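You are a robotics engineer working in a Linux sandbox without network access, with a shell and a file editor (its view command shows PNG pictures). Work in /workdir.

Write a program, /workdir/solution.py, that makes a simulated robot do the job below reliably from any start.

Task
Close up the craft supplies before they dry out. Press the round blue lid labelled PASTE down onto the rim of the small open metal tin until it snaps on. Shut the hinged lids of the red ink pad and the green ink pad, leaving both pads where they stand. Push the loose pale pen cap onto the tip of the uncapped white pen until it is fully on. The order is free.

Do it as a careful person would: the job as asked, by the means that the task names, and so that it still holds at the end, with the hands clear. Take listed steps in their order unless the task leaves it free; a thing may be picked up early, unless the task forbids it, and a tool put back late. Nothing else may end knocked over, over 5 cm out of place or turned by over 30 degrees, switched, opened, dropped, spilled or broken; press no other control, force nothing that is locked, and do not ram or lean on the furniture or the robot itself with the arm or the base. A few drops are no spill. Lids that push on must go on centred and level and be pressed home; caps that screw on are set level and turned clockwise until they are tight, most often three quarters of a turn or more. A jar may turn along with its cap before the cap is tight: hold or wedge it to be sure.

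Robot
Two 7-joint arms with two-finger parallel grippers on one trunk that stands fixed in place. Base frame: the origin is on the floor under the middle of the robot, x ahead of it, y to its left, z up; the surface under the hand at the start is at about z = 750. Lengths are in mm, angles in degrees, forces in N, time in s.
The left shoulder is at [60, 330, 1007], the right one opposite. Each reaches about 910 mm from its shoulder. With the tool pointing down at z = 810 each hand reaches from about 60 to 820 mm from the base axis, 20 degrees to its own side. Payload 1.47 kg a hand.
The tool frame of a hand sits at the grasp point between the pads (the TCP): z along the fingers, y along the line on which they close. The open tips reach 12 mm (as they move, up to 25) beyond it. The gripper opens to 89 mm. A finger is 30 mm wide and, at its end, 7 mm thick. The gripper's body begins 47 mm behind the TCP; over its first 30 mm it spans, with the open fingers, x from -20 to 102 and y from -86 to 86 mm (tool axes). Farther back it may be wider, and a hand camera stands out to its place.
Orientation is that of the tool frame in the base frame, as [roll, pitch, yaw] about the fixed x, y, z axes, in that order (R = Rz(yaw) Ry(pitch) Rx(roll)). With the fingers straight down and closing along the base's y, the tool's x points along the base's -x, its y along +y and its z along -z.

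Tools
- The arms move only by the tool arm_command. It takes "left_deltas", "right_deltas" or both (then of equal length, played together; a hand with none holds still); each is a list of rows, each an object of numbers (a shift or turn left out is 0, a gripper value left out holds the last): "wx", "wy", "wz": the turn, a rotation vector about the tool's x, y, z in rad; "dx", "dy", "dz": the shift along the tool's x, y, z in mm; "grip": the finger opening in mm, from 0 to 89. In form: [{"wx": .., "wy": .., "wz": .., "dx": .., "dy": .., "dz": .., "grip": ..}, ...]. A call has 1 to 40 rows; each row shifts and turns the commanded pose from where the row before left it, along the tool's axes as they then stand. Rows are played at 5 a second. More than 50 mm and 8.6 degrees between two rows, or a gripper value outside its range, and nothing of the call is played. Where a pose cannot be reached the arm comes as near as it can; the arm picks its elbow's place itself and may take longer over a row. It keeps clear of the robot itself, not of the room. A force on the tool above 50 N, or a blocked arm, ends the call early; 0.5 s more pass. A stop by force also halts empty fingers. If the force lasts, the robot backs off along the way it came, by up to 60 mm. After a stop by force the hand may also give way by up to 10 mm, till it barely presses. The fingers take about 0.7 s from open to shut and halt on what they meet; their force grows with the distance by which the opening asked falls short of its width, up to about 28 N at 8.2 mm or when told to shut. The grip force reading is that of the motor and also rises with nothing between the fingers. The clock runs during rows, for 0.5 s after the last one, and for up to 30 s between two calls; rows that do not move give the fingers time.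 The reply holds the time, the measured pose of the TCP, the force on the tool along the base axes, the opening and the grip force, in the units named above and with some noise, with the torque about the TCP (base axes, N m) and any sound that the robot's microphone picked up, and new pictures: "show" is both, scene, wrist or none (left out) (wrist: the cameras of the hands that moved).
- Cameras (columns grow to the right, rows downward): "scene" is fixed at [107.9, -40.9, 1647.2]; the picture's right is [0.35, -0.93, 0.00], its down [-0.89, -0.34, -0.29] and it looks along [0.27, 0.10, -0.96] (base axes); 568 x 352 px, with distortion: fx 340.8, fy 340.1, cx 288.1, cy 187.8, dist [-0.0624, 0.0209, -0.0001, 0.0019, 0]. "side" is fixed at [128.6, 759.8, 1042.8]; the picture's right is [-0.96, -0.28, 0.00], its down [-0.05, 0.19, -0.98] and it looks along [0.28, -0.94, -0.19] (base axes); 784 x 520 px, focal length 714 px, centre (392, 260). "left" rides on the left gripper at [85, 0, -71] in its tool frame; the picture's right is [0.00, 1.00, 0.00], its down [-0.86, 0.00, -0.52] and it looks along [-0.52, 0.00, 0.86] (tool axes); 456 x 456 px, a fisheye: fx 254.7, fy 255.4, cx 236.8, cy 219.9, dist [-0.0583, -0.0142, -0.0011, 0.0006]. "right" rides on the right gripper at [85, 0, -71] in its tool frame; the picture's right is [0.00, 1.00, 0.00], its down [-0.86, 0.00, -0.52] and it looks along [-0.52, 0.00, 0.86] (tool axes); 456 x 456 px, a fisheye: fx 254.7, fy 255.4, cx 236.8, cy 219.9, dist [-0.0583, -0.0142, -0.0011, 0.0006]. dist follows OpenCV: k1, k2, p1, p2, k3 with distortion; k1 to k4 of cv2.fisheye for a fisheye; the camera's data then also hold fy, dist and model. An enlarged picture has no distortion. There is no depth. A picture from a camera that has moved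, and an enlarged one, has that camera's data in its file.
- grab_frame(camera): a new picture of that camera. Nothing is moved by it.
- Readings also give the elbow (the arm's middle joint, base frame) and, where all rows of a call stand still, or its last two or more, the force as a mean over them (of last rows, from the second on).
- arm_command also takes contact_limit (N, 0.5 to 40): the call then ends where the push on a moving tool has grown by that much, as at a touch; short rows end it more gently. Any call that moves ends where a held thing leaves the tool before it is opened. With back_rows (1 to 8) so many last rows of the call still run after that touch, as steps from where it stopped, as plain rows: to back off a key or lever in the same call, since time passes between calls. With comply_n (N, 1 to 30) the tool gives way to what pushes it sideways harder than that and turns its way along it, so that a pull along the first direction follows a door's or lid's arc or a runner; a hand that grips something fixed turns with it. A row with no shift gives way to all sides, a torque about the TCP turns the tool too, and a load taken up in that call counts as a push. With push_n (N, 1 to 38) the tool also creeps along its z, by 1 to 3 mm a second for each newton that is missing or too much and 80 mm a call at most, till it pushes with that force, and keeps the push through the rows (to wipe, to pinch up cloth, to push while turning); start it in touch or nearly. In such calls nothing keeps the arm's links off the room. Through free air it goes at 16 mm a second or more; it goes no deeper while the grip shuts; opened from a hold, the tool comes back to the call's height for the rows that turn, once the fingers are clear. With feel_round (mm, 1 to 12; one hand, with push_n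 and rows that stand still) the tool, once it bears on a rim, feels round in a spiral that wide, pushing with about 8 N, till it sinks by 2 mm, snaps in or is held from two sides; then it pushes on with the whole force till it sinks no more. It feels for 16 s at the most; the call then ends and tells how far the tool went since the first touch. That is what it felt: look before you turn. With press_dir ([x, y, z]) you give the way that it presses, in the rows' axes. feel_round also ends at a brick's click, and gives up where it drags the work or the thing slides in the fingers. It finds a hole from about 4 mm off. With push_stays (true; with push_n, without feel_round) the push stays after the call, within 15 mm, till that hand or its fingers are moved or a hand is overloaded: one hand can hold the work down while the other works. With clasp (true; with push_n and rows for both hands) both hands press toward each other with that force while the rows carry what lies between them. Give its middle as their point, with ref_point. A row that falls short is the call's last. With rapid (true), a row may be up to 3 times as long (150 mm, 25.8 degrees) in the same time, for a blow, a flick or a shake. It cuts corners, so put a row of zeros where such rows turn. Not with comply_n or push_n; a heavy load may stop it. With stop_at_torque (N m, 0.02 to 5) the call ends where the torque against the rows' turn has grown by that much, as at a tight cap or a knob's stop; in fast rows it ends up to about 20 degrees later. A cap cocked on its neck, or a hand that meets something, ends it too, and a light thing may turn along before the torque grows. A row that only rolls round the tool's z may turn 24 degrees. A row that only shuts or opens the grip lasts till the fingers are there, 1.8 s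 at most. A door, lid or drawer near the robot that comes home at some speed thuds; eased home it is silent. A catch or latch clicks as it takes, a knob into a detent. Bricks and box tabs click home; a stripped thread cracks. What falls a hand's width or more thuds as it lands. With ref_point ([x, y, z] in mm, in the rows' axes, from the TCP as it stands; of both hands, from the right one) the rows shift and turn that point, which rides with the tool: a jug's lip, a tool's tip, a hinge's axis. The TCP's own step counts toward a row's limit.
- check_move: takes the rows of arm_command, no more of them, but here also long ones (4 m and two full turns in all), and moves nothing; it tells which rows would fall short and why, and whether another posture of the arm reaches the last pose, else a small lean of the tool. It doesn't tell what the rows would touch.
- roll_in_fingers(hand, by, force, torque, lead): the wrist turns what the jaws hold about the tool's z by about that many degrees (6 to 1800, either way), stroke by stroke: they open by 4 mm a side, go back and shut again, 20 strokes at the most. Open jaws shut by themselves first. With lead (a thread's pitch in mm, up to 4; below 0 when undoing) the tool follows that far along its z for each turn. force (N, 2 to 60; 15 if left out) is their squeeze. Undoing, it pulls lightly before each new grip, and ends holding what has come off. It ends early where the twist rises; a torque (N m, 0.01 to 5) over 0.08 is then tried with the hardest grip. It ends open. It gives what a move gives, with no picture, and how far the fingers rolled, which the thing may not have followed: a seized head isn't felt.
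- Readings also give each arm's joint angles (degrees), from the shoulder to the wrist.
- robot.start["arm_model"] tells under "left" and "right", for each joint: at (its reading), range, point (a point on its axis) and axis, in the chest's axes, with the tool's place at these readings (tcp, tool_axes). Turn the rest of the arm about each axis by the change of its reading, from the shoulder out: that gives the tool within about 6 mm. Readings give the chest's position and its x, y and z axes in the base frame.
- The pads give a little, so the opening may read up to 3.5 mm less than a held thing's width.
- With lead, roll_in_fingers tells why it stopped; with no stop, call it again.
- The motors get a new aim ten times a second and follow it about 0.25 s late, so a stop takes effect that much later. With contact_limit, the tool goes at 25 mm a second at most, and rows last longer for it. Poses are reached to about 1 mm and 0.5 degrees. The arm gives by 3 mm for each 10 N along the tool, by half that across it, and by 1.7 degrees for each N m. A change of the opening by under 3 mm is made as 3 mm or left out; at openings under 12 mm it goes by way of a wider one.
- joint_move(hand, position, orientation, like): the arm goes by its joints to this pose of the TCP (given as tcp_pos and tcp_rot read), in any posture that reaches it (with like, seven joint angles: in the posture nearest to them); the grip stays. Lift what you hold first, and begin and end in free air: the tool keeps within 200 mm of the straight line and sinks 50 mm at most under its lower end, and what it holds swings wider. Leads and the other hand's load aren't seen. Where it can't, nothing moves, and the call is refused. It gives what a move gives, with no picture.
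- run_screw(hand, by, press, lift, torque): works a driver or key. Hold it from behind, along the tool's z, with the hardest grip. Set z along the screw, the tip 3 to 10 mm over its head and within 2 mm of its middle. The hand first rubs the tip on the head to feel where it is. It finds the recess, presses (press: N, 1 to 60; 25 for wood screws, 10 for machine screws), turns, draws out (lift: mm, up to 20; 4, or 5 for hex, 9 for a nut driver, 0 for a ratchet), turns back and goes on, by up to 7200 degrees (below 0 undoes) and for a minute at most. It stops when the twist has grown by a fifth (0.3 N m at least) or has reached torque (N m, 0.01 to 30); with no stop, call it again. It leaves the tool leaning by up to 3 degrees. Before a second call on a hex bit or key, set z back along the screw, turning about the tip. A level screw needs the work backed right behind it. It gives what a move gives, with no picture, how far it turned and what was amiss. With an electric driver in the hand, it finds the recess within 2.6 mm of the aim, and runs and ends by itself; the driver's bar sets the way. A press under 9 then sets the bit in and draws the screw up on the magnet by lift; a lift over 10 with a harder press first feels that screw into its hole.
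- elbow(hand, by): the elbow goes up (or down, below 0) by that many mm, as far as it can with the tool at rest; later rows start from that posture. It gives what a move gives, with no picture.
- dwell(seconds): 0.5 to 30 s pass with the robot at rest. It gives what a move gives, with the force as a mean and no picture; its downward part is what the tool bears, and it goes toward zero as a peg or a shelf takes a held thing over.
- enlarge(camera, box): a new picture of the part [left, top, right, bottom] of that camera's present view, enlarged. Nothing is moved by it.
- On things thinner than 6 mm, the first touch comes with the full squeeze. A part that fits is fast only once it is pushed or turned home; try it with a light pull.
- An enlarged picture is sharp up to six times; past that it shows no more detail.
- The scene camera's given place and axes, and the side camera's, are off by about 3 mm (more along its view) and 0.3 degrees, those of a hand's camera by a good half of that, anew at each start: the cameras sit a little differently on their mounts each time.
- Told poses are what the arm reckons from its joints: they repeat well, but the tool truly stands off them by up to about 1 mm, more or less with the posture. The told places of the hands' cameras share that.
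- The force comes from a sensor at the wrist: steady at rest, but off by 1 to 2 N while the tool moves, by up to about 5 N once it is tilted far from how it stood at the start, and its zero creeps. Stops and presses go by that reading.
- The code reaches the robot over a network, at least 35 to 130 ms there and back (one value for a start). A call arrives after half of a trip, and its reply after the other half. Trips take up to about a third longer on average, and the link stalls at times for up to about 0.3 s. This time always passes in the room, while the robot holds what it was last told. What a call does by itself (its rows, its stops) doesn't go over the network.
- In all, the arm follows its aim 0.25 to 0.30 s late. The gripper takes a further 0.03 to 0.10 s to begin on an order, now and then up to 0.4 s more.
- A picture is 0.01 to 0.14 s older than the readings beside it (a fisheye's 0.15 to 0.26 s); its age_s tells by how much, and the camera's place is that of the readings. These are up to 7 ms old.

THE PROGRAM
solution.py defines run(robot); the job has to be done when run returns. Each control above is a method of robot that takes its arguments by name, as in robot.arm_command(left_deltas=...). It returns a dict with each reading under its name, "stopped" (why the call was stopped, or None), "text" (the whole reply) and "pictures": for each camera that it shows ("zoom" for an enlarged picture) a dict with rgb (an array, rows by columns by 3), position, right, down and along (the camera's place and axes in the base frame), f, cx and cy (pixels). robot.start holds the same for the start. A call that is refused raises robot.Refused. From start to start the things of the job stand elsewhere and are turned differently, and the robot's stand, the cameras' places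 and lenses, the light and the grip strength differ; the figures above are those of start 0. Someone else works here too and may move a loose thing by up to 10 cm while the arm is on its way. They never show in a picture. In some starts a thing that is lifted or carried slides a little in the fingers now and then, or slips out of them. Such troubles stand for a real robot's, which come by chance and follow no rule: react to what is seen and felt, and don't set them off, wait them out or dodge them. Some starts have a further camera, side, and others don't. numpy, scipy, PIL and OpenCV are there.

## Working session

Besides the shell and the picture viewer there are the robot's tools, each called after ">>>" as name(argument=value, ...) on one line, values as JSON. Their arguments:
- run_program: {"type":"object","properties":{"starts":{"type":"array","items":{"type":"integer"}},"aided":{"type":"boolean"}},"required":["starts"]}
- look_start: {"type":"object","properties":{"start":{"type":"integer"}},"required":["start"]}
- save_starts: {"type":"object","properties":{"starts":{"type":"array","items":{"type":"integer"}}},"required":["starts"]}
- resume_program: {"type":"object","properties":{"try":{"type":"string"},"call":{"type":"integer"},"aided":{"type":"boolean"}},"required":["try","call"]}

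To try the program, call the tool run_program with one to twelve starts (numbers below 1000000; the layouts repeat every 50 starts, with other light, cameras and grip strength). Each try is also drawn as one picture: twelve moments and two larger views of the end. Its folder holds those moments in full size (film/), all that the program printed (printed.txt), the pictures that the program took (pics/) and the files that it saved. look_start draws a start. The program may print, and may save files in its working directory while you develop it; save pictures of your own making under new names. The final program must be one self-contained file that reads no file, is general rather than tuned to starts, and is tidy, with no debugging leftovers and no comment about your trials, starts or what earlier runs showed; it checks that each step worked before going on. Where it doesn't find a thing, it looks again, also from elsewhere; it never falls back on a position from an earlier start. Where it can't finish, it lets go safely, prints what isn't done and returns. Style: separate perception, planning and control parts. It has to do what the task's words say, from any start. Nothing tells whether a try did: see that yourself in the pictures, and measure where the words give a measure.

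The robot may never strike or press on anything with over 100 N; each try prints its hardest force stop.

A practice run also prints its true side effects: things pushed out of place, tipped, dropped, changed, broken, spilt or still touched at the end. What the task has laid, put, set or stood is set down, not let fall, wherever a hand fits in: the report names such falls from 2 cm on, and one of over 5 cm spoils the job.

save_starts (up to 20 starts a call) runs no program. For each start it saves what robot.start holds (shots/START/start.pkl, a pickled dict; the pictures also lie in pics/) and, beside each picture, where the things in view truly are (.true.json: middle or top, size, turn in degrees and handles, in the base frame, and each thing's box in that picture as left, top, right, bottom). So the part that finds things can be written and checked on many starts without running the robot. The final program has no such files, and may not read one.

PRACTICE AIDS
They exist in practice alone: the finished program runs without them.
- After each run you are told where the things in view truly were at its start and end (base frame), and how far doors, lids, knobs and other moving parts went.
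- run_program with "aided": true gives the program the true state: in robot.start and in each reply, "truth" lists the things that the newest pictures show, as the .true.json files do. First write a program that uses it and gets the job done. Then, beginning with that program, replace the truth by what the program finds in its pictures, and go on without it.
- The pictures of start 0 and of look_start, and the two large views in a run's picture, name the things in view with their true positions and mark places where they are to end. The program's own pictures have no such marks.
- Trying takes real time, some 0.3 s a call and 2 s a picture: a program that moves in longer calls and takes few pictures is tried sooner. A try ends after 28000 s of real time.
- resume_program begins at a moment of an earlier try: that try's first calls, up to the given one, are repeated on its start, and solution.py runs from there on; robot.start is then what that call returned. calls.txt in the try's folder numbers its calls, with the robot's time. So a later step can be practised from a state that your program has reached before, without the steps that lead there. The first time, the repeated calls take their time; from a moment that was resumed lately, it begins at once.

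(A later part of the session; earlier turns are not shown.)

>>> run_program(starts=[69,24,28,62], aided=true)

```text
start 69: the program ran to its end; ended at 813 s after 483 calls; force stops 0; side effects: none; picture: runs/029_start69/film.png
truly, at the start (base frame, mm): paste tin middle [612.0, 25.0, 761.0], turned 45.0 degrees; lid of the red ink pad middle [479.0, 200.0, 789.0], turned to 95.0 degrees (shut 0.0, open 125.0); lid of the green ink pad middle [478.0, -240.0, 789.0], turned to 95.0 degrees (shut 0.0, open 125.0); white pen middle [446.0, 7.0, 754.0], turned -102.0 degrees; red ink pad middle [440.0, 200.0, 756.0], turned -90.0 degrees; green ink pad middle [440.0, -240.0, 756.0], turned -90.0 degrees; leaf sticker middle [630.0, 201.0, 771.0], its own corners [[623.0, 214.0, 771.0], [623.0, 197.0, 770.0], [637.0, 187.0, 771.0], [636.0, 204.0, 771.0]], 100% lying open; paste tin lid middle [470.0, -70.0, 754.0], turned -90.0 degrees; white pen cap middle [371.0, -145.0, 755.0], turned -180.0 degrees; pink flower sticker middle [649.0, 175.0, 771.0], its own corners [[641.0, 188.0, 771.0], [637.0, 168.0, 770.0], [657.0, 163.0, 771.0], [660.0, 183.0, 771.0]], 100% lying open; orange flower sticker middle [627.0, 244.0, 771.0], its own corners [[614.0, 252.0, 771.0], [612.0, 239.0, 771.0], [638.0, 235.0, 771.0], [636.0, 254.0, 771.0]], 100% lying open; amber flower sticker middle [658.0, 217.0, 771.0], its own corners [[648.0, 229.0, 771.0], [646.0, 208.0, 771.0], [672.0, 211.0, 772.0], [669.0, 226.0, 772.0]], 100% lying open; leaf sticker middle [688.0, 190.0, 772.0], its own corners [[682.0, 199.0, 772.0], [681.0, 176.0, 771.0], [693.0, 182.0, 772.0], [694.0, 203.0, 772.0]], 100% lying open; olive sprig sticker middle [663.0, 259.0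, 772.0], its own corners [[655.0, 273.0, 772.0], [653.0, 244.0, 772.0], [670.0, 248.0, 772.0], [674.0, 273.0, 772.0]], 100% lying open; green elastic of the sticker book middle [691.0, 152.0, 755.0], its own corners [[665.0, 142.0, 751.0], [669.0, 130.0, 751.0], [684.0, 138.0, 752.0], [728.0, 183.0, 759.0]], 61% lying open; flower sticker book middle [684.0, 234.0, 761.0], turned -59.0 degrees
truly, at the end (base frame, mm): paste tin middle [613.0, 25.0, 761.0], turned 45.0 degrees; lid of the red ink pad middle [438.0, 200.0, 765.0], turned to -0.0 degrees (shut 0.0, open 125.0); lid of the green ink pad middle [439.0, -241.0, 765.0], turned to -0.0 degrees (shut 0.0, open 125.0); white pen middle [425.0, -14.0, 755.0], turned 18.0 degrees; white pen cap middle [441.0, -59.0, 755.0], turned 18.0 degrees; paste tin lid middle [613.0, 25.0, 771.0], turned -100.0 degrees; red ink pad middle [438.0, 200.0, 756.0], turned -91.0 degrees; green ink pad middle [439.0, -241.0, 756.0], turned -90.0 degrees; pink flower sticker middle [649.0, 175.0, 771.0], its own corners [[641.0, 188.0, 771.0], [637.0, 168.0, 770.0], [657.0, 163.0, 771.0], [660.0, 183.0, 771.0]], 100% lying open; leaf sticker middle [630.0, 201.0, 771.0], its own corners [[623.0, 214.0, 771.0], [623.0, 197.0, 770.0], [637.0, 187.0, 771.0], [636.0, 204.0, 771.0]], 100% lying open; buy gifts sticker middle [617.0, -213.0, 753.0], its own corners [[616.0, -200.0, 753.0], [605.0, -229.0, 753.0], [618.0, -225.0, 753.0], [630.0, -196.0, 753.0]], 100% lying open; bake cookies sticker middle [654.0, -189.0, 753.0], its own corners [[654.0, -174.0, 753.0], [640.0, -209.0, 753.0], [654.0, -203.0, 753.0], [668.0, -168.0, 753.0]], 100% lying open; green elastic of the sticker book middle [691.0, 152.0, 755.0], its own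 corners [[665.0, 142.0, 751.0], [669.0, 130.0, 751.0], [684.0, 138.0, 752.0], [728.0, 183.0, 759.0]], 61% lying open; cover of the dark sticker book middle [659.0, 397.0, 760.0], turned to -0.0 degrees (shut 0.0, open 183.0); orange flower sticker middle [627.0, 244.0, 771.0], its own corners [[614.0, 252.0, 771.0], [612.0, 239.0, 771.0], [638.0, 235.0, 771.0], [636.0, 254.0, 771.0]], 100% lying open; amber flower sticker middle [658.0, 217.0, 771.0], its own corners [[648.0, 229.0, 771.0], [646.0, 208.0, 771.0], [672.0, 211.0, 772.0], [669.0, 226.0, 772.0]], 100% lying open
truly, parts that move: lid of the red ink pad turns from 0 (shut) to 125 (open) degrees: 95 at the start, -0 to 95 on the way, -0 at the end; lid of the green ink pad turns from 0 (shut) to 125 (open) degrees: 95 at the start, -0 to 95 on the way, -0 at the end; cover of the dark sticker book turns from 0 (shut) to 183 (open) degrees: -0 at the start, -0 to -0 on the way, -0 at the end
END -7:0.73 -7:0.73 61:0.91 61:0.90 129:0.91 130:0.91 -177:0.82 -177:0.72 -113:0.93 -113:0.89 -52:0.92 -52:0.88
END capped True
END -4:0.70/43 63:0.77/43 126:0.76/43 177:0.69/44 -126:0.74/43 -71:0.70/43
END real 909s calls 483

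start 24: the program ran to its end; ended at 759 s after 480 calls; force stops 0; side effects: none; picture: runs/029_start24/film.png
truly, at the start (base frame, mm): paste tin middle [638.0, -17.0, 761.0], turned -133.0 degrees; lid of the red ink pad middle [529.0, 250.0, 789.0], turned to 95.0 degrees (shut 0.0, open 125.0); lid of the green ink pad middle [528.0, -190.0, 789.0], turned to 95.0 degrees (shut 0.0, open 125.0); white pen middle [496.0, 57.0, 754.0], turned -102.0 degrees; red ink pad middle [490.0, 250.0, 756.0], turned -90.0 degrees; green ink pad middle [490.0, -190.0, 756.0], turned -90.0 degrees; white pen cap middle [421.0, -95.0, 755.0], turned -180.0 degrees; paste tin lid middle [520.0, -20.0, 754.0], turned -90.0 degrees; leaf sticker middle [680.0, 251.0, 771.0], its own corners [[673.0, 264.0, 771.0], [673.0, 247.0, 770.0], [687.0, 237.0, 771.0], [686.0, 254.0, 771.0]], 100% lying open; scrap of backing paper middle [635.0, -235.0, 751.0], its own corners [[615.0, -219.0, 752.0], [623.0, -258.0, 752.0], [655.0, -251.0, 751.0], [646.0, -212.0, 751.0]], 100% lying open; pink flower sticker middle [699.0, 225.0, 771.0], its own corners [[691.0, 238.0, 771.0], [687.0, 218.0, 770.0], [707.0, 213.0, 771.0], [710.0, 233.0, 771.0]], 100% lying open; orange flower sticker middle [677.0, 294.0, 771.0], its own corners [[664.0, 302.0, 771.0], [662.0, 289.0, 771.0], [688.0, 285.0, 771.0], [686.0, 304.0, 771.0]], 100% lying open; buy gifts sticker middle [667.0, -163.0, 753.0], its own corners [[666.0, -150.0, 753.0], [655.0, -180.0, 753.0], [668.0, -175.0, 753.0], [680.0, -146.0, 753.0]], 100% lying open; amber flower sticker middle [708.0, 267.0, 771.0], its own corners [[698.0, 279.0, 771.0], [696.0, 258.0, 771.0], [722.0, 261.0, 772.0], [719.0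, 276.0, 772.0]], 100% lying open; scrap of backing paper middle [660.0, -280.0, 751.0], its own corners [[644.0, -255.0, 752.0], [631.0, -273.0, 752.0], [676.0, -305.0, 753.0], [689.0, -287.0, 753.0]], 100% lying open; leaf sticker middle [738.0, 240.0, 772.0], its own corners [[732.0, 249.0, 772.0], [731.0, 226.0, 771.0], [743.0, 232.0, 772.0], [744.0, 253.0, 772.0]], 100% lying open
truly, at the end (base frame, mm): paste tin middle [638.0, -17.0, 761.0], turned -133.0 degrees; lid of the red ink pad middle [489.0, 250.0, 765.0], turned to -0.0 degrees (shut 0.0, open 125.0); lid of the green ink pad middle [489.0, -190.0, 765.0], turned to -0.0 degrees (shut 0.0, open 125.0); white pen middle [477.0, 36.0, 755.0], turned 39.0 degrees; white pen cap middle [509.0, 0.0, 755.0], turned 41.0 degrees; paste tin lid middle [638.0, -17.0, 771.0], turned -100.0 degrees; red ink pad middle [489.0, 250.0, 756.0], turned -90.0 degrees; green ink pad middle [489.0, -190.0, 756.0], turned -90.0 degrees; pink flower sticker middle [699.0, 225.0, 771.0], its own corners [[691.0, 238.0, 771.0], [687.0, 218.0, 770.0], [707.0, 213.0, 771.0], [710.0, 233.0, 771.0]], 100% lying open; leaf sticker middle [680.0, 251.0, 771.0], its own corners [[673.0, 264.0, 771.0], [673.0, 247.0, 770.0], [687.0, 237.0, 771.0], [686.0, 254.0, 771.0]], 100% lying open; buy gifts sticker middle [667.0, -163.0, 753.0], its own corners [[666.0, -150.0, 753.0], [655.0, -180.0, 753.0], [668.0, -175.0, 753.0], [680.0, -146.0, 753.0]], 100% lying open; bake cookies sticker middle [704.0, -139.0, 753.0], its own corners [[704.0, -124.0, 753.0], [690.0, -159.0, 753.0], [704.0, -153.0, 753.0], [718.0, -118.0, 753.0]], 100% lying open; green elastic of the sticker book middle [741.0, 202.0, 755.0], its own corners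 [[715.0, 192.0, 751.0], [719.0, 180.0, 751.0], [734.0, 188.0, 752.0], [778.0, 233.0, 759.0]], 61% lying open; orange flower sticker middle [677.0, 294.0, 771.0], its own corners [[664.0, 302.0, 771.0], [662.0, 289.0, 771.0], [688.0, 285.0, 771.0], [686.0, 304.0, 771.0]], 100% lying open; amber flower sticker middle [708.0, 267.0, 771.0], its own corners [[698.0, 279.0, 771.0], [696.0, 258.0, 771.0], [722.0, 261.0, 772.0], [719.0, 276.0, 772.0]], 100% lying open; leaf sticker middle [738.0, 240.0, 772.0], its own corners [[732.0, 249.0, 772.0], [731.0, 226.0, 771.0], [743.0, 232.0, 772.0], [744.0, 253.0, 772.0]], 100% lying open
truly, parts that move: lid of the red ink pad turns from 0 (shut) to 125 (open) degrees: 95 at the start, -0 to 95 on the way, -0 at the end; lid of the green ink pad turns from 0 (shut) to 125 (open) degrees: 95 at the start, -0 to 95 on the way, -0 at the end; cover of the dark sticker book turns from 0 (shut) to 183 (open) degrees: -0 at the start, -0 to -0 on the way, -0 at the end
END -8:0.78 -8:0.73 41:0.91 41:0.90 105:0.91 105:0.91 155:0.77 155:0.81 -148:0.92 -148:0.92 -84:0.92 -84:0.91
END capped True
END 7:0.81/43 60:0.74/43 117:0.74/44 -173:0.77/43 -108:0.70/43 -49:0.75/44
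END real 842s calls 480

start 28: the program ran to its end; ended at 762 s after 477 calls; force stops 0; side effects: none; picture: runs/029_start28/film.png
truly, at the start (base frame, mm): paste tin middle [647.0, -82.0, 761.0], turned 2.0 degrees; lid of the red ink pad middle [529.0, 200.0, 789.0], turned to 95.0 degrees (shut 0.0, open 125.0); lid of the green ink pad middle [528.0, -240.0, 789.0], turned to 95.0 degrees (shut 0.0, open 125.0); white pen middle [496.0, 7.0, 754.0], turned -102.0 degrees; green ink pad middle [490.0, -240.0, 756.0], turned -90.0 degrees; white pen cap middle [421.0, -145.0, 755.0], turned -180.0 degrees; red ink pad middle [490.0, 200.0, 756.0], turned -90.0 degrees; scrap of backing paper middle [635.0, -285.0, 751.0], its own corners [[615.0, -269.0, 752.0], [623.0, -308.0, 752.0], [655.0, -301.0, 751.0], [646.0, -262.0, 751.0]], 100% lying open; paste tin lid middle [520.0, -70.0, 754.0], turned -90.0 degrees; scrap of backing paper middle [660.0, -330.0, 751.0], its own corners [[644.0, -305.0, 752.0], [631.0, -323.0, 752.0], [676.0, -355.0, 753.0], [689.0, -337.0, 753.0]], 100% lying open; buy gifts sticker middle [667.0, -213.0, 753.0], its own corners [[666.0, -200.0, 753.0], [655.0, -230.0, 753.0], [668.0, -225.0, 753.0], [680.0, -196.0, 753.0]], 100% lying open; leaf sticker middle [680.0, 201.0, 771.0], its own corners [[673.0, 214.0, 771.0], [673.0, 197.0, 770.0], [687.0, 187.0, 771.0], [686.0, 204.0, 771.0]], 100% lying open; pink flower sticker middle [699.0, 175.0, 771.0], its own corners [[691.0, 188.0, 771.0], [687.0, 168.0, 770.0], [707.0, 163.0, 771.0], [710.0, 183.0, 771.0]], 100% lying open; robin sticker middle [715.0, -241.0, 753.0], its own corners [[703.0, -231.0, 753.0], [704.0, -258.0, 753.0], [724.0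, -255.0, 753.0], [725.0, -228.0, 753.0]], 100% lying open; bake cookies sticker middle [704.0, -189.0, 753.0], its own corners [[704.0, -174.0, 753.0], [690.0, -209.0, 753.0], [704.0, -203.0, 753.0], [718.0, -168.0, 753.0]], 100% lying open; orange flower sticker middle [677.0, 244.0, 771.0], its own corners [[664.0, 252.0, 771.0], [662.0, 239.0, 771.0], [688.0, 235.0, 771.0], [686.0, 254.0, 771.0]], 100% lying open
truly, at the end (base frame, mm): paste tin middle [647.0, -82.0, 761.0], turned 2.0 degrees; lid of the red ink pad middle [489.0, 200.0, 765.0], turned to -0.0 degrees (shut 0.0, open 125.0); lid of the green ink pad middle [490.0, -240.0, 765.0], turned to -0.0 degrees (shut 0.0, open 125.0); white pen middle [476.0, -14.0, 755.0], turned -160.0 degrees; white pen cap middle [492.0, -59.0, 755.0], turned -141.0 degrees; paste tin lid middle [647.0, -82.0, 771.0], turned -140.0 degrees; red ink pad middle [489.0, 200.0, 756.0], turned -90.0 degrees; green ink pad middle [490.0, -240.0, 756.0], turned -90.0 degrees; pink flower sticker middle [699.0, 175.0, 771.0], its own corners [[691.0, 188.0, 771.0], [687.0, 168.0, 770.0], [707.0, 163.0, 771.0], [710.0, 183.0, 771.0]], 100% lying open; leaf sticker middle [680.0, 201.0, 771.0], its own corners [[673.0, 214.0, 771.0], [673.0, 197.0, 770.0], [687.0, 187.0, 771.0], [686.0, 204.0, 771.0]], 100% lying open; buy gifts sticker middle [667.0, -213.0, 753.0], its own corners [[666.0, -200.0, 753.0], [655.0, -230.0, 753.0], [668.0, -225.0, 753.0], [680.0, -196.0, 753.0]], 100% lying open; bake cookies sticker middle [704.0, -189.0, 753.0], its own corners [[704.0, -174.0, 753.0], [690.0, -209.0, 753.0], [704.0, -203.0, 753.0], [718.0, -168.0, 753.0]], 100% lying open; green elastic of the sticker book middle [741.0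, 152.0, 755.0], its own corners [[715.0, 142.0, 751.0], [719.0, 130.0, 751.0], [734.0, 138.0, 752.0], [778.0, 183.0, 759.0]], 61% lying open; orange flower sticker middle [677.0, 244.0, 771.0], its own corners [[664.0, 252.0, 771.0], [662.0, 239.0, 771.0], [688.0, 235.0, 771.0], [686.0, 254.0, 771.0]], 100% lying open; amber flower sticker middle [708.0, 217.0, 771.0], its own corners [[698.0, 229.0, 771.0], [696.0, 208.0, 771.0], [722.0, 211.0, 772.0], [719.0, 226.0, 772.0]], 100% lying open; leaf sticker middle [738.0, 190.0, 772.0], its own corners [[732.0, 199.0, 772.0], [731.0, 176.0, 771.0], [743.0, 182.0, 772.0], [744.0, 203.0, 772.0]], 100% lying open
truly, parts that move: lid of the red ink pad turns from 0 (shut) to 125 (open) degrees: 95 at the start, 0 to 95 on the way, -0 at the end; lid of the green ink pad turns from 0 (shut) to 125 (open) degrees: 95 at the start, -0 to 95 on the way, -0 at the end; cover of the dark sticker book turns from 0 (shut) to 183 (open) degrees: -0 at the start, -0 to -0 on the way, -0 at the end
END 4:0.83 4:0.80 52:0.93 52:0.88 120:0.92 120:0.91 175:0.78 175:0.75 -126:0.91 -126:0.91 -66:0.92 -66:0.88
END capped True
END -7:0.73/43 60:0.72/43 118:0.68/43 -176:0.71/43 -121:0.72/43 -71:0.70/43
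END real 847s calls 477

start 62: the program ran to its end; ended at 781 s after 485 calls; force stops 0; side effects: none; picture: runs/029_start62/film.png
truly, at the start (base frame, mm): paste tin middle [630.0, -51.0, 761.0], turned 64.0 degrees; lid of the red ink pad middle [479.0, 200.0, 789.0], turned to 95.0 degrees (shut 0.0, open 125.0); lid of the green ink pad middle [478.0, -240.0, 789.0], turned to 95.0 degrees (shut 0.0, open 125.0); white pen middle [446.0, 7.0, 754.0], turned -102.0 degrees; orange flower sticker middle [627.0, 244.0, 771.0], its own corners [[614.0, 252.0, 771.0], [612.0, 239.0, 771.0], [638.0, 235.0, 771.0], [636.0, 254.0, 771.0]], 100% lying open; green ink pad middle [440.0, -240.0, 756.0], turned -90.0 degrees; leaf sticker middle [630.0, 201.0, 771.0], its own corners [[623.0, 214.0, 771.0], [623.0, 197.0, 770.0], [637.0, 187.0, 771.0], [636.0, 204.0, 771.0]], 100% lying open; olive sprig sticker middle [663.0, 259.0, 772.0], its own corners [[655.0, 273.0, 772.0], [653.0, 244.0, 772.0], [670.0, 248.0, 772.0], [674.0, 273.0, 772.0]], 100% lying open; amber flower sticker middle [658.0, 217.0, 771.0], its own corners [[648.0, 229.0, 771.0], [646.0, 208.0, 771.0], [672.0, 211.0, 772.0], [669.0, 226.0, 772.0]], 100% lying open; pink flower sticker middle [649.0, 175.0, 771.0], its own corners [[641.0, 188.0, 771.0], [637.0, 168.0, 770.0], [657.0, 163.0, 771.0], [660.0, 183.0, 771.0]], 100% lying open; amber flower sticker middle [690.0, 286.0, 773.0], its own corners [[680.0, 296.0, 773.0], [680.0, 276.0, 772.0], [700.0, 276.0, 773.0], [705.0, 290.0, 773.0]], 100% lying open; leaf sticker middle [688.0, 190.0, 772.0], its own corners [[682.0, 199.0, 772.0], [681.0, 176.0, 771.0], [693.0, 182.0, 772.0], [694.0, 203.0, 772.0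]], 100% lying open; flower sticker book middle [684.0, 234.0, 761.0], turned -59.0 degrees; leaf sticker middle [708.0, 256.0, 773.0], its own corners [[696.0, 265.0, 773.0], [699.0, 253.0, 773.0], [720.0, 246.0, 773.0], [718.0, 260.0, 773.0]], 100% lying open; mint flower sticker middle [714.0, 212.0, 772.0], its own corners [[708.0, 224.0, 772.0], [706.0, 201.0, 772.0], [724.0, 203.0, 772.0], [723.0, 221.0, 773.0]], 100% lying open; olive sprig sticker middle [718.0, 300.0, 772.0], its own corners [[707.0, 315.0, 773.0], [708.0, 294.0, 773.0], [734.0, 289.0, 772.0], [732.0, 299.0, 772.0]], 100% lying open
truly, at the end (base frame, mm): paste tin middle [630.0, -51.0, 761.0], turned 64.0 degrees; lid of the red ink pad middle [439.0, 200.0, 765.0], turned to -0.0 degrees (shut 0.0, open 125.0); lid of the green ink pad middle [440.0, -239.0, 765.0], turned to -0.0 degrees (shut 0.0, open 125.0); white pen middle [426.0, -13.0, 755.0], turned 56.0 degrees; white pen cap middle [467.0, -38.0, 755.0], turned 58.0 degrees; red ink pad middle [439.0, 200.0, 756.0], turned -90.0 degrees; paste tin lid middle [630.0, -51.0, 771.0], turned -100.0 degrees; green ink pad middle [440.0, -239.0, 756.0], turned -90.0 degrees; pink flower sticker middle [649.0, 175.0, 771.0], its own corners [[641.0, 188.0, 771.0], [637.0, 168.0, 770.0], [657.0, 163.0, 771.0], [660.0, 183.0, 771.0]], 100% lying open; buy gifts sticker middle [617.0, -213.0, 753.0], its own corners [[616.0, -200.0, 753.0], [605.0, -229.0, 753.0], [618.0, -225.0, 753.0], [630.0, -196.0, 753.0]], 100% lying open; leaf sticker middle [630.0, 201.0, 771.0], its own corners [[623.0, 214.0, 771.0], [623.0, 197.0, 770.0], [637.0, 187.0, 771.0], [636.0, 204.0, 771.0]], 100% lying open; bake cookies sticker middle [654.0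, -189.0, 753.0], its own corners [[654.0, -174.0, 753.0], [640.0, -209.0, 753.0], [654.0, -203.0, 753.0], [668.0, -168.0, 753.0]], 100% lying open; cover of the dark sticker book middle [659.0, 397.0, 760.0], turned to -0.0 degrees (shut 0.0, open 183.0); dark sticker book middle [659.0, 396.0, 755.0], turned -57.0 degrees; orange flower sticker middle [627.0, 244.0, 771.0], its own corners [[614.0, 252.0, 771.0], [612.0, 239.0, 771.0], [638.0, 235.0, 771.0], [636.0, 254.0, 771.0]], 100% lying open; green elastic of the sticker book middle [691.0, 152.0, 755.0], its own corners [[665.0, 142.0, 751.0], [669.0, 130.0, 751.0], [684.0, 138.0, 752.0], [728.0, 183.0, 759.0]], 61% lying open
truly, parts that move: lid of the red ink pad turns from 0 (shut) to 125 (open) degrees: 95 at the start, -0 to 95 on the way, -0 at the end; lid of the green ink pad turns from 0 (shut) to 125 (open) degrees: 95 at the start, -0 to 95 on the way, -0 at the end; cover of the dark sticker book turns from 0 (shut) to 183 (open) degrees: -0 at the start, -0 to -0 on the way, -0 at the end
END 1:0.77 0:0.75 69:0.91 69:0.91 137:0.90 137:0.90 -156:0.90 -156:0.87 -94:0.93 -94:0.91 -36:0.90 -36:0.85
END capped True
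END 5:0.79/43 72:0.76/43 137:0.77/43 -159:0.73/43 -101:0.65/43 -32:0.75/43
END real 858s calls 485
```

```bash
cd /workdir && wc -l src/*.py && cat dev/build.sh && cat src/a_head.py
```

```text
   85 src/a_head.py
  424 src/b_perception.py
  214 src/c_planning.py
  396 src/d_control.py
  323 src/e_job.py
 1442 total
#!/bin/sh
cd /workdir; cat src/[a-e]_*.py "$@" > solution.py; python3 -m py_compile solution.py; wc -l solution.py
"""Close the paste tin, shut both ink pads and cap the pen.

Lengths are in mm, angles in degrees and forces in N, all in the base frame unless
said otherwise.  A hand's "yaw" is the heading from its camera toward its fingers.
"""
import re
from dataclasses import dataclass, replace
from functools import lru_cache

import cv2
import numpy as np
from scipy import ndimage, optimize
from scipy.spatial.transform import Rotation

# The robot
TABLE = 750.0
SIDE = {"left": 1, "right": -1}
CAMERA_MOUNT = np.array([85.0, 0.0, -71.0])
CAMERA_AXES = np.array([[0, 1, 0], [-0.8559, 0, -0.5171], [-0.5171, 0, 0.8559]]).T
OPEN = 89.0

# The things
PADS = ("red pad", "green pad")
PAD_DEPTH, PAD_WIDTH, PAD_HINGE_HEIGHT, PAD_LID_THICKNESS = 60.0, 84.0, 9.0, 7.5
TIN_RADIUS, TIN_HEIGHT = 30.0, 22.0
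LID_RADIUS, LID_HEIGHT = 34.0, 9.0
PEN_HALF, CAP_HALF, CAP_RADIUS = 67.0, 25.0, 4.8
PEN_RING = 59.0                         # from the dark ring near the pen's tail to its middle
CAP_NECK, CAP_HOME = 16.0, 44.0         # overlap where the pen's neck enters the cap, and at the snap

UP = np.array([0.0, 0.0, 1.0])


@dataclass(frozen=True)
class Place:
    """Where a thing was seen.

    The yaw points to a pad's hinge, the pen's tip or the cap's mouth.
    """
    centre: np.ndarray
    yaw: float = 0.0
    score: float = 0.0
    opening: float = 0.0                # pads: angle of the hinged lid
    normal: tuple = (0.0, 0.0, 1.0)     # tin lid: its axis
    overlap: float = 0.0                # pen: how far the cap is over its tip
    clip: float = 0.0                   # cap: 1 with its clip on the left, -1 on the right

    def along(self, distance, left=0.0):
        return self.centre + distance * heading(self.yaw) + left * heading(self.yaw + 90)


def heading(yaw):
    return np.array([np.cos(np.radians(yaw)), np.sin(np.radians(yaw)), 0.0])


def bearing(vector):
    return float(np.degrees(np.arctan2(vector[1], vector[0])))


def wrap(angle):
    return (angle + 180.0) % 360.0 - 180.0


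def at_height(point, z):
    return np.array([point[0], point[1], z], float)


def gap(a, b):
    """Distance between two points as seen from above."""
    return float(np.hypot(a[0] - b[0], a[1] - b[1]))


def turn(*degrees):
    """Rotation matrix of a rotation vector."""
    return Rotation.from_rotvec(np.radians(degrees)).as_matrix()


def tool_down(yaw):
    return turn(0, 0, yaw) @ np.diag([-1.0, 1.0, -1.0])


def tip_reach(opening):
    """How far the finger tips stand beyond the TCP: they swing on links."""
    return np.sqrt(52.3 ** 2 - (opening / 2 - 10) ** 2) - 27.3
```

```bash
cd /workdir && sed -n 1,420p src/b_perception.py
```

```text
# --------------------------------------------------------------------------------------
# Perception
# --------------------------------------------------------------------------------------

COLOUR = {"red pad": 0, "green pad": 1, "lid": 2}       # the strongest channel
HUE = {"red pad": 355, "green pad": 145, "lid": 212}
SEEN_AT = {"red pad": 13.0, "green pad": 13.0, "lid": 7.0, "tin": TIN_HEIGHT,
           "pen": 4.5, "cap": 5.0}      # height of the outline over the table
PROFILE = {                             # half outlines: (along the axis, radius)
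    "pen": ((-66.5, 0), (-66.3, 2), (-65, 3.7), (-62, 4.4), (23.5, 4.4), (23.6, 4), (51, 4),
            (63.5, 1.3), (63.6, 0)),
    "cap": ((-25, 0), (-25, 3.2), (-23.5, 4.2), (-19, 4.8), (25, 4.8), (25.1, 0)),
    "tin": tuple((29 * np.cos(a), 29 * np.sin(a)) for a in np.linspace(np.pi, 0, 60)),
}
FINGER_EDGES = (                        # silhouette of a finger; y counts from its pad
    ((15, 3.5, 10.3), (15, 6.5, 10.3)), ((-10, 1.05, 12), (10, 1.05, 12)),
    ((-15, 0.35, -15), (-15, 0.35, 7)), ((15, 7.8, 9), (15, 7.8, 3)))


class View:
    """An enlarged picture of a hand camera, with the table's colour scaled to one."""

    def __init__(self, picture, position, axes, mount, opening):
        rgb = picture["rgb"].astype(np.float32) + 4
        grey = rgb.mean(axis=2)
        self.rgb = rgb / np.median(rgb[grey >= np.median(grey)], axis=0)
        self.grey = self.rgb.mean(axis=2)
        self.origin = position + axes @ mount
        self.axes = axes @ CAMERA_AXES
        self.focal = picture["f"]
        self.middle = np.array([picture["cx"], picture["cy"]]) - 0.5
        rows, columns = (np.indices(grey.shape) - self.middle[::-1, None, None]) / self.focal
        tips = (np.array([15, 0, tip_reach(opening)]) - mount) @ CAMERA_AXES
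        between_fingers = (np.abs(columns) < (opening / 2 - 5) / 125) & (rows < 0.55)
        self.clear = (rows < tips[1] / tips[2] - 0.015) | between_fingers

    def project(self, points):
        local = (points - self.origin) @ self.axes
        return self.middle + self.focal * local[..., :2] / np.maximum(local[..., 2:], 1.0)

    def tint(self, name):
        """How much a thing's colour channel outweighs the other two, where the hue is its own."""
        own, total = self.rgb[..., COLOUR[name]], self.rgb.sum(axis=2)
        off_hue = np.abs(wrap(cv2.cvtColor(self.rgb, cv2.COLOR_RGB2HSV)[..., 0] - HUE[name]))
        return (3 * own - total) / (own + total) * np.clip((45 - off_hue) / 15, 0, 1)

    def from_above(self, image, points, step):
        """Resample an image on a level grid; also tell where the table is in sight."""
        pixels = self.project(points).astype(np.float32)
        depth = max((points.mean(axis=(0, 1)) - self.origin) @ self.axes[:, 2], 50.0)
        blur = 0.4 * step * self.focal / depth
        if blur > 0.5:
            image = cv2.GaussianBlur(image, (0, 0), blur)
        seen = cv2.remap(self.clear.astype(np.uint8), pixels, None, cv2.INTER_NEAREST) > 0
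        return cv2.remap(image, pixels, None, cv2.INTER_LINEAR,
                         borderMode=cv2.BORDER_REPLICATE), seen


def level_grid(centre, yaw, half_length, half_width, step):
    """Points of a level grid whose columns run along the yaw."""
    along, across = (step * np.arange(-int(h / step), int(h / step) + 1)
                     for h in (half_length, half_width))
    return centre + along[None, :, None] * heading(yaw) + across[:, None, None] * heading(yaw + 90)


def correlate(image, kernel):
    return cv2.filter2D(image.astype(np.float32), -1, kernel.astype(np.float32),
                        borderType=cv2.BORDER_CONSTANT)


def is_vivid(logs):
    """Where a picture is too dark or too colourful for the table or a pale thing."""
    return (logs.std(axis=2) > 0.15) | (logs.mean(axis=2) < -0.9)


def peak(values):
    return np.unravel_index(np.argmax(values), values.shape)


def fit_edges(image, outline, guess, reaches):
    """Fit a model to the steps where the image falls across its outline.

    outline(parameters) gives pixels and their outward normals.  Returns the parameters
    and the share of the outline that lies on such a step.
    """
    for reach in reaches:
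        pixels, normals = outline(guess)
        offsets = np.arange(-reach, reach + 0.1, 0.25)
        probes = pixels[:, None] + offsets[None, :, None] * normals[:, None]
        profiles = ndimage.map_coordinates(image, [probes[..., 1], probes[..., 0]],
                                           order=1, mode="nearest")
        falls = -4 * ndimage.gaussian_filter1d(profiles, 4, axis=1, order=1)
        edges = pixels + offsets[falls.argmax(axis=1), None] * normals
        fit = optimize.least_squares(lambda p: ((outline(p)[0] - edges) * normals).sum(axis=1),
                                     guess, loss="cauchy", f_scale=max(0.7, reach / 5))
        guess = fit.x
    return guess, float(np.mean((np.abs(fit.fun) < 1.5) & (falls.max(axis=1) > 0.025)))


def normals_of(pixels, ahead):
    tangents = ahead - pixels
    return tangents[:, ::-1] * (1, -1) / np.linalg.norm(tangents, axis=1, keepdims=True)


def fit_camera_mount(view, opening):
    """The camera's true place on the hand, from a view given in tool axes; or None."""
    points, ahead = [], []
    for side in (-1, 1):
        for start, end in np.array(FINGER_EDGES, float):
            start, end = ((corner + (0, opening / 2, 0)) * (1, side, 1) for corner in (start, end))
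            points.append(np.linspace(start, end, 8))
            ahead.append(points[-1] + 0.02 * side * (end - start))
    points, ahead = np.vstack(points), np.vstack(ahead)

    def outline(shift):
        pixels = view.project(points - shift)
        return pixels, normals_of(pixels, view.project(ahead - shift))

    shift, share = fit_edges(-view.grey, outline, np.zeros(3), (14, 6, 3))
    return CAMERA_MOUNT + shift if share > 0.75 and np.linalg.norm(shift) < 9 else None


@lru_cache(maxsize=None)
def outline_distance(profile, step, margin):
    """Signed distance from a thing's outline, on a grid around it."""
    half = np.array(profile)
    polygon = np.vstack([half, half[::-1] * (1, -1)]).astype(np.float32)
    grid = level_grid(np.zeros(3), 0, *(np.abs(half).max(axis=0) + margin), step)
    return np.array([[-cv2.pointPolygonTest(polygon, (x, y), True) for x, y, _ in row]
                     for row in grid.tolist()], np.float32)


def turned(kernel, yaw):
    size = int(np.hypot(*kernel.shape)) | 1
    middle = (np.array(kernel.shape[::-1]) - 1) / 2
    matrix = cv2.getRotationMatrix2D(tuple(middle), -yaw, 1)
    matrix[:, 2] += size // 2 - middle
    return cv2.warpAffine(kernel.astype(np.float32), matrix, (size, size))


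def shade_likeness(view, name, grid, step):
    """The pale pen and cap show on the pale table by the shade around them."""
    logs, seen = view.from_above(np.log(view.rgb), grid, step)
    plain = (seen & ~ndimage.binary_dilation(ndimage.binary_opening(is_vivid(logs), iterations=2), iterations=2))
    weight = plain[..., None] * np.ones(3, np.float32)
    table = cv2.GaussianBlur(logs * weight, (0, 0), 15 / step) / cv2.GaussianBlur(weight + 1e-3, (0, 0), 15 / step)
    detail = (logs - table) * weight
    shade = detail.mean(axis=2)
    energy = shade ** 2 + 4 * detail.var(axis=2) + 0.02 ** 2 + 0.05 * ~plain
    distance = outline_distance(PROFILE[name], step, 12)
    support = distance < 12
    model = cv2.GaussianBlur(np.where(distance > 0, -np.exp(-distance / 3), np.float32(0.1)), (0, 0), 1 / step)
    model = (model - model[support].mean()) * support
    model /= np.linalg.norm(model)
    yaws = np.arange(0.0, 180, 4 if name == "pen" else 10)
    maps = [correlate(shade, turned(model, yaw)) / np.sqrt(correlate(energy, turned(support, yaw)).clip(1e-3))
            for yaw in yaws]
    return np.max(maps, axis=0) * seen, yaws[np.argmax(maps, axis=0)]


def rim_likeness(view, name, grid, step):
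    """The tin shows as an even, pale disc with an edge all round."""
    logs, seen = view.from_above(np.log(view.rgb), grid, step)
    shade = logs.mean(axis=2)
    down, right = np.gradient(cv2.GaussianBlur(shade, (0, 0), 0.5) - cv2.GaussianBlur(shade, (0, 0), 2.5))
    slope = (right + 1j * down) * seen
    edges = slope ** 2 / (np.abs(slope) ** 2 + 0.02 ** 2)       # squared, so that the sign doesn't count
    offsets = level_grid(np.zeros(3), 0, 34, 34, step) @ (1, 1j, 0)
    rim = np.exp(-(np.abs(offsets) - 29.3) ** 2 + 2j * np.angle(offsets))
    disc = np.abs(offsets) < 22
    likeness = (correlate(edges.real, rim.real) + correlate(edges.imag, rim.imag)) / np.abs(rim).sum()
    flaws = correlate(np.abs(edges) + is_vivid(logs) + 0.5 * ~seen, disc / disc.sum())
    return likeness - flaws, np.zeros(seen.shape)


def coloured_likeness(view, name, grid, step):
    """The lid and the pads show as patches of one colour with none of it around."""
    tint, seen = view.from_above(view.tint(name), grid, step)
    radius = np.linalg.norm(level_grid(np.zeros(3), 0, 64, 64, step), axis=2)
    inner, outer = ((radius > 24) & (radius < 33), (radius > 42) & (radius < 50)) if name == "lid" \
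        else (radius < 30, (radius > 54) & (radius < 64))
    likeness = correlate((tint > 0.11) & seen, inner / inner.sum() - outer / outer.sum())
    return likeness * seen, np.zeros(seen.shape)


def spot(view, name, around, half):
    """The likeliest places of a thing within a square, best first."""
    step = 1.5
    grid = level_grid(around, 0, half + 80, half + 80, step)
    cue = coloured_likeness if name in COLOUR else rim_likeness if name == "tin" else shade_likeness
    likeness, yaws = cue(view, name, grid, step)
    likeness[np.abs(grid - around)[..., :2].max(axis=2) > half] = 0
    places = []
    while len(places) < 3 and likeness.max() > 0.3:
        best = peak(likeness)
        places.append(Place(grid[best], float(yaws[best]), float(likeness[best])))
        likeness[np.linalg.norm(grid - grid[best], axis=2) < 40] = 0
    return places


def match_outline(view, profile, guess, yaws, slack):
    """Slide and turn the outline of a pale thing onto the fine edges of a close view."""
    step = 0.25
    distance = outline_distance(profile, step, 1.0)
    weight = np.exp(-(distance / 0.3) ** 2)
    outward = np.dstack(np.gradient(distance, step))
    model = (-outward * weight[..., None] / weight.sum()).astype(np.float32)
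    half_length, half_width = np.array(distance.shape[::-1]) // 2 * step + slack
    logs, best = np.log(view.grey), None
    for yaw in yaws:
        grid = level_grid(guess.centre, yaw, half_length, half_width, step)
        image, seen = view.from_above(logs, grid, step)
        fine = cv2.GaussianBlur(image, (0, 0), 0.3 / step) - 0.6 * cv2.GaussianBlur(image, (0, 0), 1.2 / step)
        slope = np.dstack(np.gradient(fine, step)) * seen[..., None]
        slope /= np.sqrt((slope ** 2).sum(axis=2, keepdims=True) + 0.04 ** 2)
        scores = cv2.matchTemplate(slope.astype(np.float32), model, cv2.TM_CCORR)
        row, column = peak(scores)
        if best is None or scores[row, column] > best.score:
            best = Place(grid[row + len(model) // 2, column + model.shape[1] // 2],
                         float(wrap(yaw)), float(scores[row, column]))
    return best


def lies_free(view, name, place):
    """Whether a pale thing is in sight with bare table around it, unlike the edge of something else."""
    distance = outline_distance(PROFILE[name], 1.0, 12)
    grid = level_grid(place.centre, place.yaw, *(np.array(distance.shape[::-1]) // 2), 1.0)
    logs, seen = view.from_above(np.log(view.rgb), grid, 1.0)
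    return (is_vivid(logs) | ~seen)[distance < 12].mean() < 0.15


def measure_pen(view, guess, capped_yaw=None):
    """The bare pen or, given the way it last pointed, the pen with or without its cap."""
    near = np.arange(-4, 4.1, 1)
    found = match_outline(view, PROFILE["pen"], guess, guess.yaw + np.r_[near, near + 180], 16)
    found = match_outline(view, PROFILE["pen"], found, found.yaw + near / 5, 2)
    if capped_yaw is not None and found.score > 0.4:
        yaw = wrap(found.yaw + 180 * (abs(wrap(found.yaw - capped_yaw)) > 90))
        capped = measure_overlap(view, replace(found, yaw=yaw))
        if capped:
            return capped
    return found if found.score > 0.5 else None


def measure_overlap(view, pen):
    """The pen with its cap over the tip, or None if it is bare.

    A dark ring marks the pen's tail, and its cream colour ends at the grey cap's mouth.
    """
    step = 0.25
    grid = level_grid(at_height(pen.centre, TABLE + 8), pen.yaw, 120, 2, step)
    logs = view.from_above(np.log(view.rgb), grid, step)[0].mean(axis=0)
    along = (grid[0] - pen.centre) @ heading(pen.yaw)
    shade = logs.mean(axis=1)
    warmth = ndimage.uniform_filter1d(logs[:, 0] - logs[:, 2], 16)
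    dip = (np.minimum(np.roll(shade, 6), np.roll(shade, -6)) - shade) * (np.abs(along + 65) < 35)
    middle = along[dip.argmax()] + PEN_RING
    overlaps = PEN_HALF - (along - middle)
    cooling = (np.roll(warmth, 10) - np.roll(warmth, -10)) * (overlaps > 0) * (overlaps < CAP_HOME + 4)
    overlap = overlaps[cooling.argmax()]
    if dip.max() < 0.08 or cooling.max() < 0.018 or overlap < 10:
        return None
    return replace(pen, centre=pen.along(middle), overlap=float(overlap))


def faces_with_bore(view, cap):
    """Whether the cap's end toward the camera is its mouth, where the barrel ends in a sharp step."""
    grid = level_grid(cap.along(-CAP_HALF + 2), cap.yaw, 10, 1.5, 0.25)
    shade = view.from_above(np.log(view.grey), grid, 0.25)[0].mean(axis=0)
    return (shade[4:] - shade[:-4]).max() > 0.41


def find_slit(view, guess):
    """The middle of the thin dark slit between the cap's barrel and its clip, or None."""
    grid = level_grid(guess.centre, guess.yaw, 30, 9, 0.25)
    shade = view.from_above(np.log(view.grey), grid, 0.25)[0]
    furrow = np.minimum(shade[8:], shade[:-8]) - shade[4:-4]
    slit = np.pad(np.ones(104), 12, constant_values=-1)[None] / 104
    likeness = correlate(furrow.clip(0, 0.6), slit)
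    return grid[4:-4][peak(likeness)] if likeness.max() > 0.3 else None


def measure_cap(view, guess):
    """The cap, seen along its axis.  It mostly rests on its clip, which then shows beside it."""
    away = guess.yaw + 180 * (heading(guess.yaw) @ (guess.centre - view.origin) < 0)
    found = match_outline(view, PROFILE["cap"], guess, away + np.arange(-9, 10), 8)
    slit = find_slit(view, replace(guess, yaw=found.yaw))
    if found.score < (0.5 if slit is None else 0.25):
        return None
    if slit is not None:
        left = heading(found.yaw + 90)
        side = np.sign((slit - guess.centre) @ left)
        found = replace(found, centre=slit - (CAP_RADIUS + 0.5) * side * left, clip=side)
    if faces_with_bore(view, found):
        found = replace(found, yaw=wrap(found.yaw + 180), clip=-found.clip)
    return found if slit is None else replace(found, centre=found.along(2.7))


def circle(count=90):
    angles = np.linspace(0, 2 * np.pi, count, endpoint=False)
    return np.stack([np.cos(angles), np.sin(angles), 0 * angles], axis=1)


def measure_tin(view, guess):
    """The tin, by the thin rim at which its smooth paste ends."""
    guess, ring = match_outline(view, PROFILE["tin"], guess, [0], 6), circle()
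    outside = cv2.fillConvexPoly(np.ones(view.grey.shape, np.uint8),
                                 view.project(guess.centre + 25 * ring).astype(np.int32), 0)
    nearest = ndimage.distance_transform_edt(outside, return_distances=False, return_indices=True)
    paste = cv2.GaussianBlur(view.grey, (0, 0), 2)[tuple(nearest)]
    image = -np.minimum(np.abs(np.log(view.grey / paste)), 0.25) * 2

    def outline(shift):
        pixels = view.project(guess.centre + (*shift[:2], 0) + (28.8 + shift[2]) * ring)
        return pixels, normals_of(pixels, np.roll(pixels, 1, axis=0))

    shift, share = fit_edges(image, outline, np.zeros(3), (5, 3))
    found = Place(guess.centre + (*shift[:2], 0), 0.0, share)
    return found if share > 0.55 and abs(shift[2]) < 1.2 else None


def measure_lid(view, guess):
    """The middle of the lid's top and its axis, from its blue patch.

    The lid's wall belongs to that patch only where it isn't seen at a grazing angle.
    """
    ring = circle()
    rays = view.origin - guess.centre - LID_RADIUS * ring
    wall_seen = (rays * ring).sum(axis=1) > 0.35 * np.linalg.norm(rays, axis=1)
    edge = np.where(wall_seen[:, None], LID_RADIUS * ring - LID_HEIGHT * UP,
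                    (LID_RADIUS - 0.2) * ring - 0.9 * UP)
    ahead = edge + 0.1 * np.cross(ring, UP)

    def outline(pose):
        tilt = turn(*pose[3:], 0).T if len(pose) > 3 else np.eye(3)
        pixels = view.project(pose[:3] + edge @ tilt)
        return pixels, normals_of(pixels, view.project(pose[:3] + ahead @ tilt))

    blue = view.tint("lid")
    pose, _ = fit_edges(blue, outline, guess.centre, (45, 20))
    pose, share = fit_edges(blue, outline, np.r_[pose, 0, 0], (20, 8, 3))
    return Place(pose[:3], 0.0, share, normal=turn(*pose[3:], 0)[:, 2]) if share > 0.6 else None


def box_corners(low, high):
    return np.array([(x, y, z) for x in (low[0], high[0]) for y in (low[1], high[1])
                     for z in (low[2], high[2])], float)


def draw_pad(view, pose, shape):
    """Paint a pad as the view would show it at half size: 1 case, 2 felt, 3 label."""
    x, y, yaw, opening = pose
    depth, width = PAD_DEPTH / 2, PAD_WIDTH / 2
    hinge = np.array([depth, 0, PAD_HINGE_HEIGHT])
    swing, spin = turn(0, opening, 0), turn(0, 0, yaw)
    lid = box_corners((-PAD_DEPTH, -width, 0), (0, width, PAD_LID_THICKNESS))
    parts = [box_corners((-depth, -width, 0), (depth, width, PAD_HINGE_HEIGHT)),
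             box_corners((-23, -35, PAD_HINGE_HEIGHT), (23, 35, SEEN_AT["red pad"])),
             hinge + lid @ swing.T]
    if ((view.origin - (x, y, TABLE)) @ spin - hinge) @ swing[:, 2] > PAD_LID_THICKNESS:
        parts.append(parts[2][1::2])
    canvas = np.zeros(shape, np.uint8)
    for corners, paint in zip(parts, (1, 2, 1, 3)):
        pixels = (view.project(corners @ spin.T + (x, y, TABLE)) - 0.5) / 2
        cv2.fillConvexPoly(canvas, cv2.convexHull((pixels * 16).astype(np.int32)), paint, shift=4)
    return canvas


def measure_pad(view, name, guess):
    """A pad's place and the angle of its lid, by painting a pad over the picture."""
    tint = view.tint(name)
    felt, label = np.clip((tint - 0.1) / 0.15, 0, 1), np.clip((tint - 0.03) / 0.08, 0, 1)
    case = np.clip((0.55 - view.grey) / 0.15, 0, 1) * (1 - felt)
    worth = np.dstack([0 * case, 2 * case - 1, 2 * felt - 1, 1.9 * label - 1]) * view.clear[..., None]
    worth = cv2.resize(worth, None, fx=0.5, fy=0.5, interpolation=cv2.INTER_AREA)

    def gain(pose):
        canvas = draw_pad(view, pose, worth.shape[:2])
        return np.take_along_axis(worth, canvas[..., None], axis=2).sum()

    def climb(pose, sizes):
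        best = gain(pose)
        for size in sizes:
            moves = np.vstack([np.diag([1.0, 1, 1, 3]), -np.diag([1.0, 1, 1, 3])]) * size
            while True:
                tries = [np.r_[p[:3], np.clip(p[3], 0, 130)] for p in pose + moves]
                gains = [gain(p) for p in tries]
                if max(gains) <= best:
                    break
                pose, best = tries[int(np.argmax(gains))], max(gains)
        return best, pose

    rough = [climb(np.array([*guess.centre[:2], yaw, opening]), (6,))
             for yaw in range(0, 360, 45) for opening in (0, 90)]
    rough.sort(key=lambda fit: -fit[0])
    best, pose = max((climb(pose, (3, 1, 0.4)) for _, pose in rough[:4]), key=lambda fit: fit[0])
    share = best / max(np.count_nonzero(draw_pad(view, pose, worth.shape[:2])), 1)
    found = Place(at_height(pose, guess.centre[2]), wrap(pose[2]), share, opening=pose[3])
    return found if share > 0.45 else None


def measure(view, name, expected, capped_yaw=None):
    """The exact place of a thing that a close view shows near where it is expected, or None."""
    for guess in spot(view, name, expected, 45)[:2]:
        if name in PADS:
            found = measure_pad(view, name, guess)
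        elif name == "pen":
            found = measure_pen(view, guess, capped_yaw)
        else:
            found = {"lid": measure_lid, "tin": measure_tin, "cap": measure_cap}[name](view, guess)
        if found and (name not in ("pen", "cap") or lies_free(view, name, found)):
            return found
    return None


def find_clutter(view, grid, step):
    """Where the table isn't bare: edges, colours and dark patches; and where it is in sight."""
    logs, seen = view.from_above(np.log(view.rgb), grid, step)
    logs = cv2.GaussianBlur(logs, (0, 0), 0.7)
```

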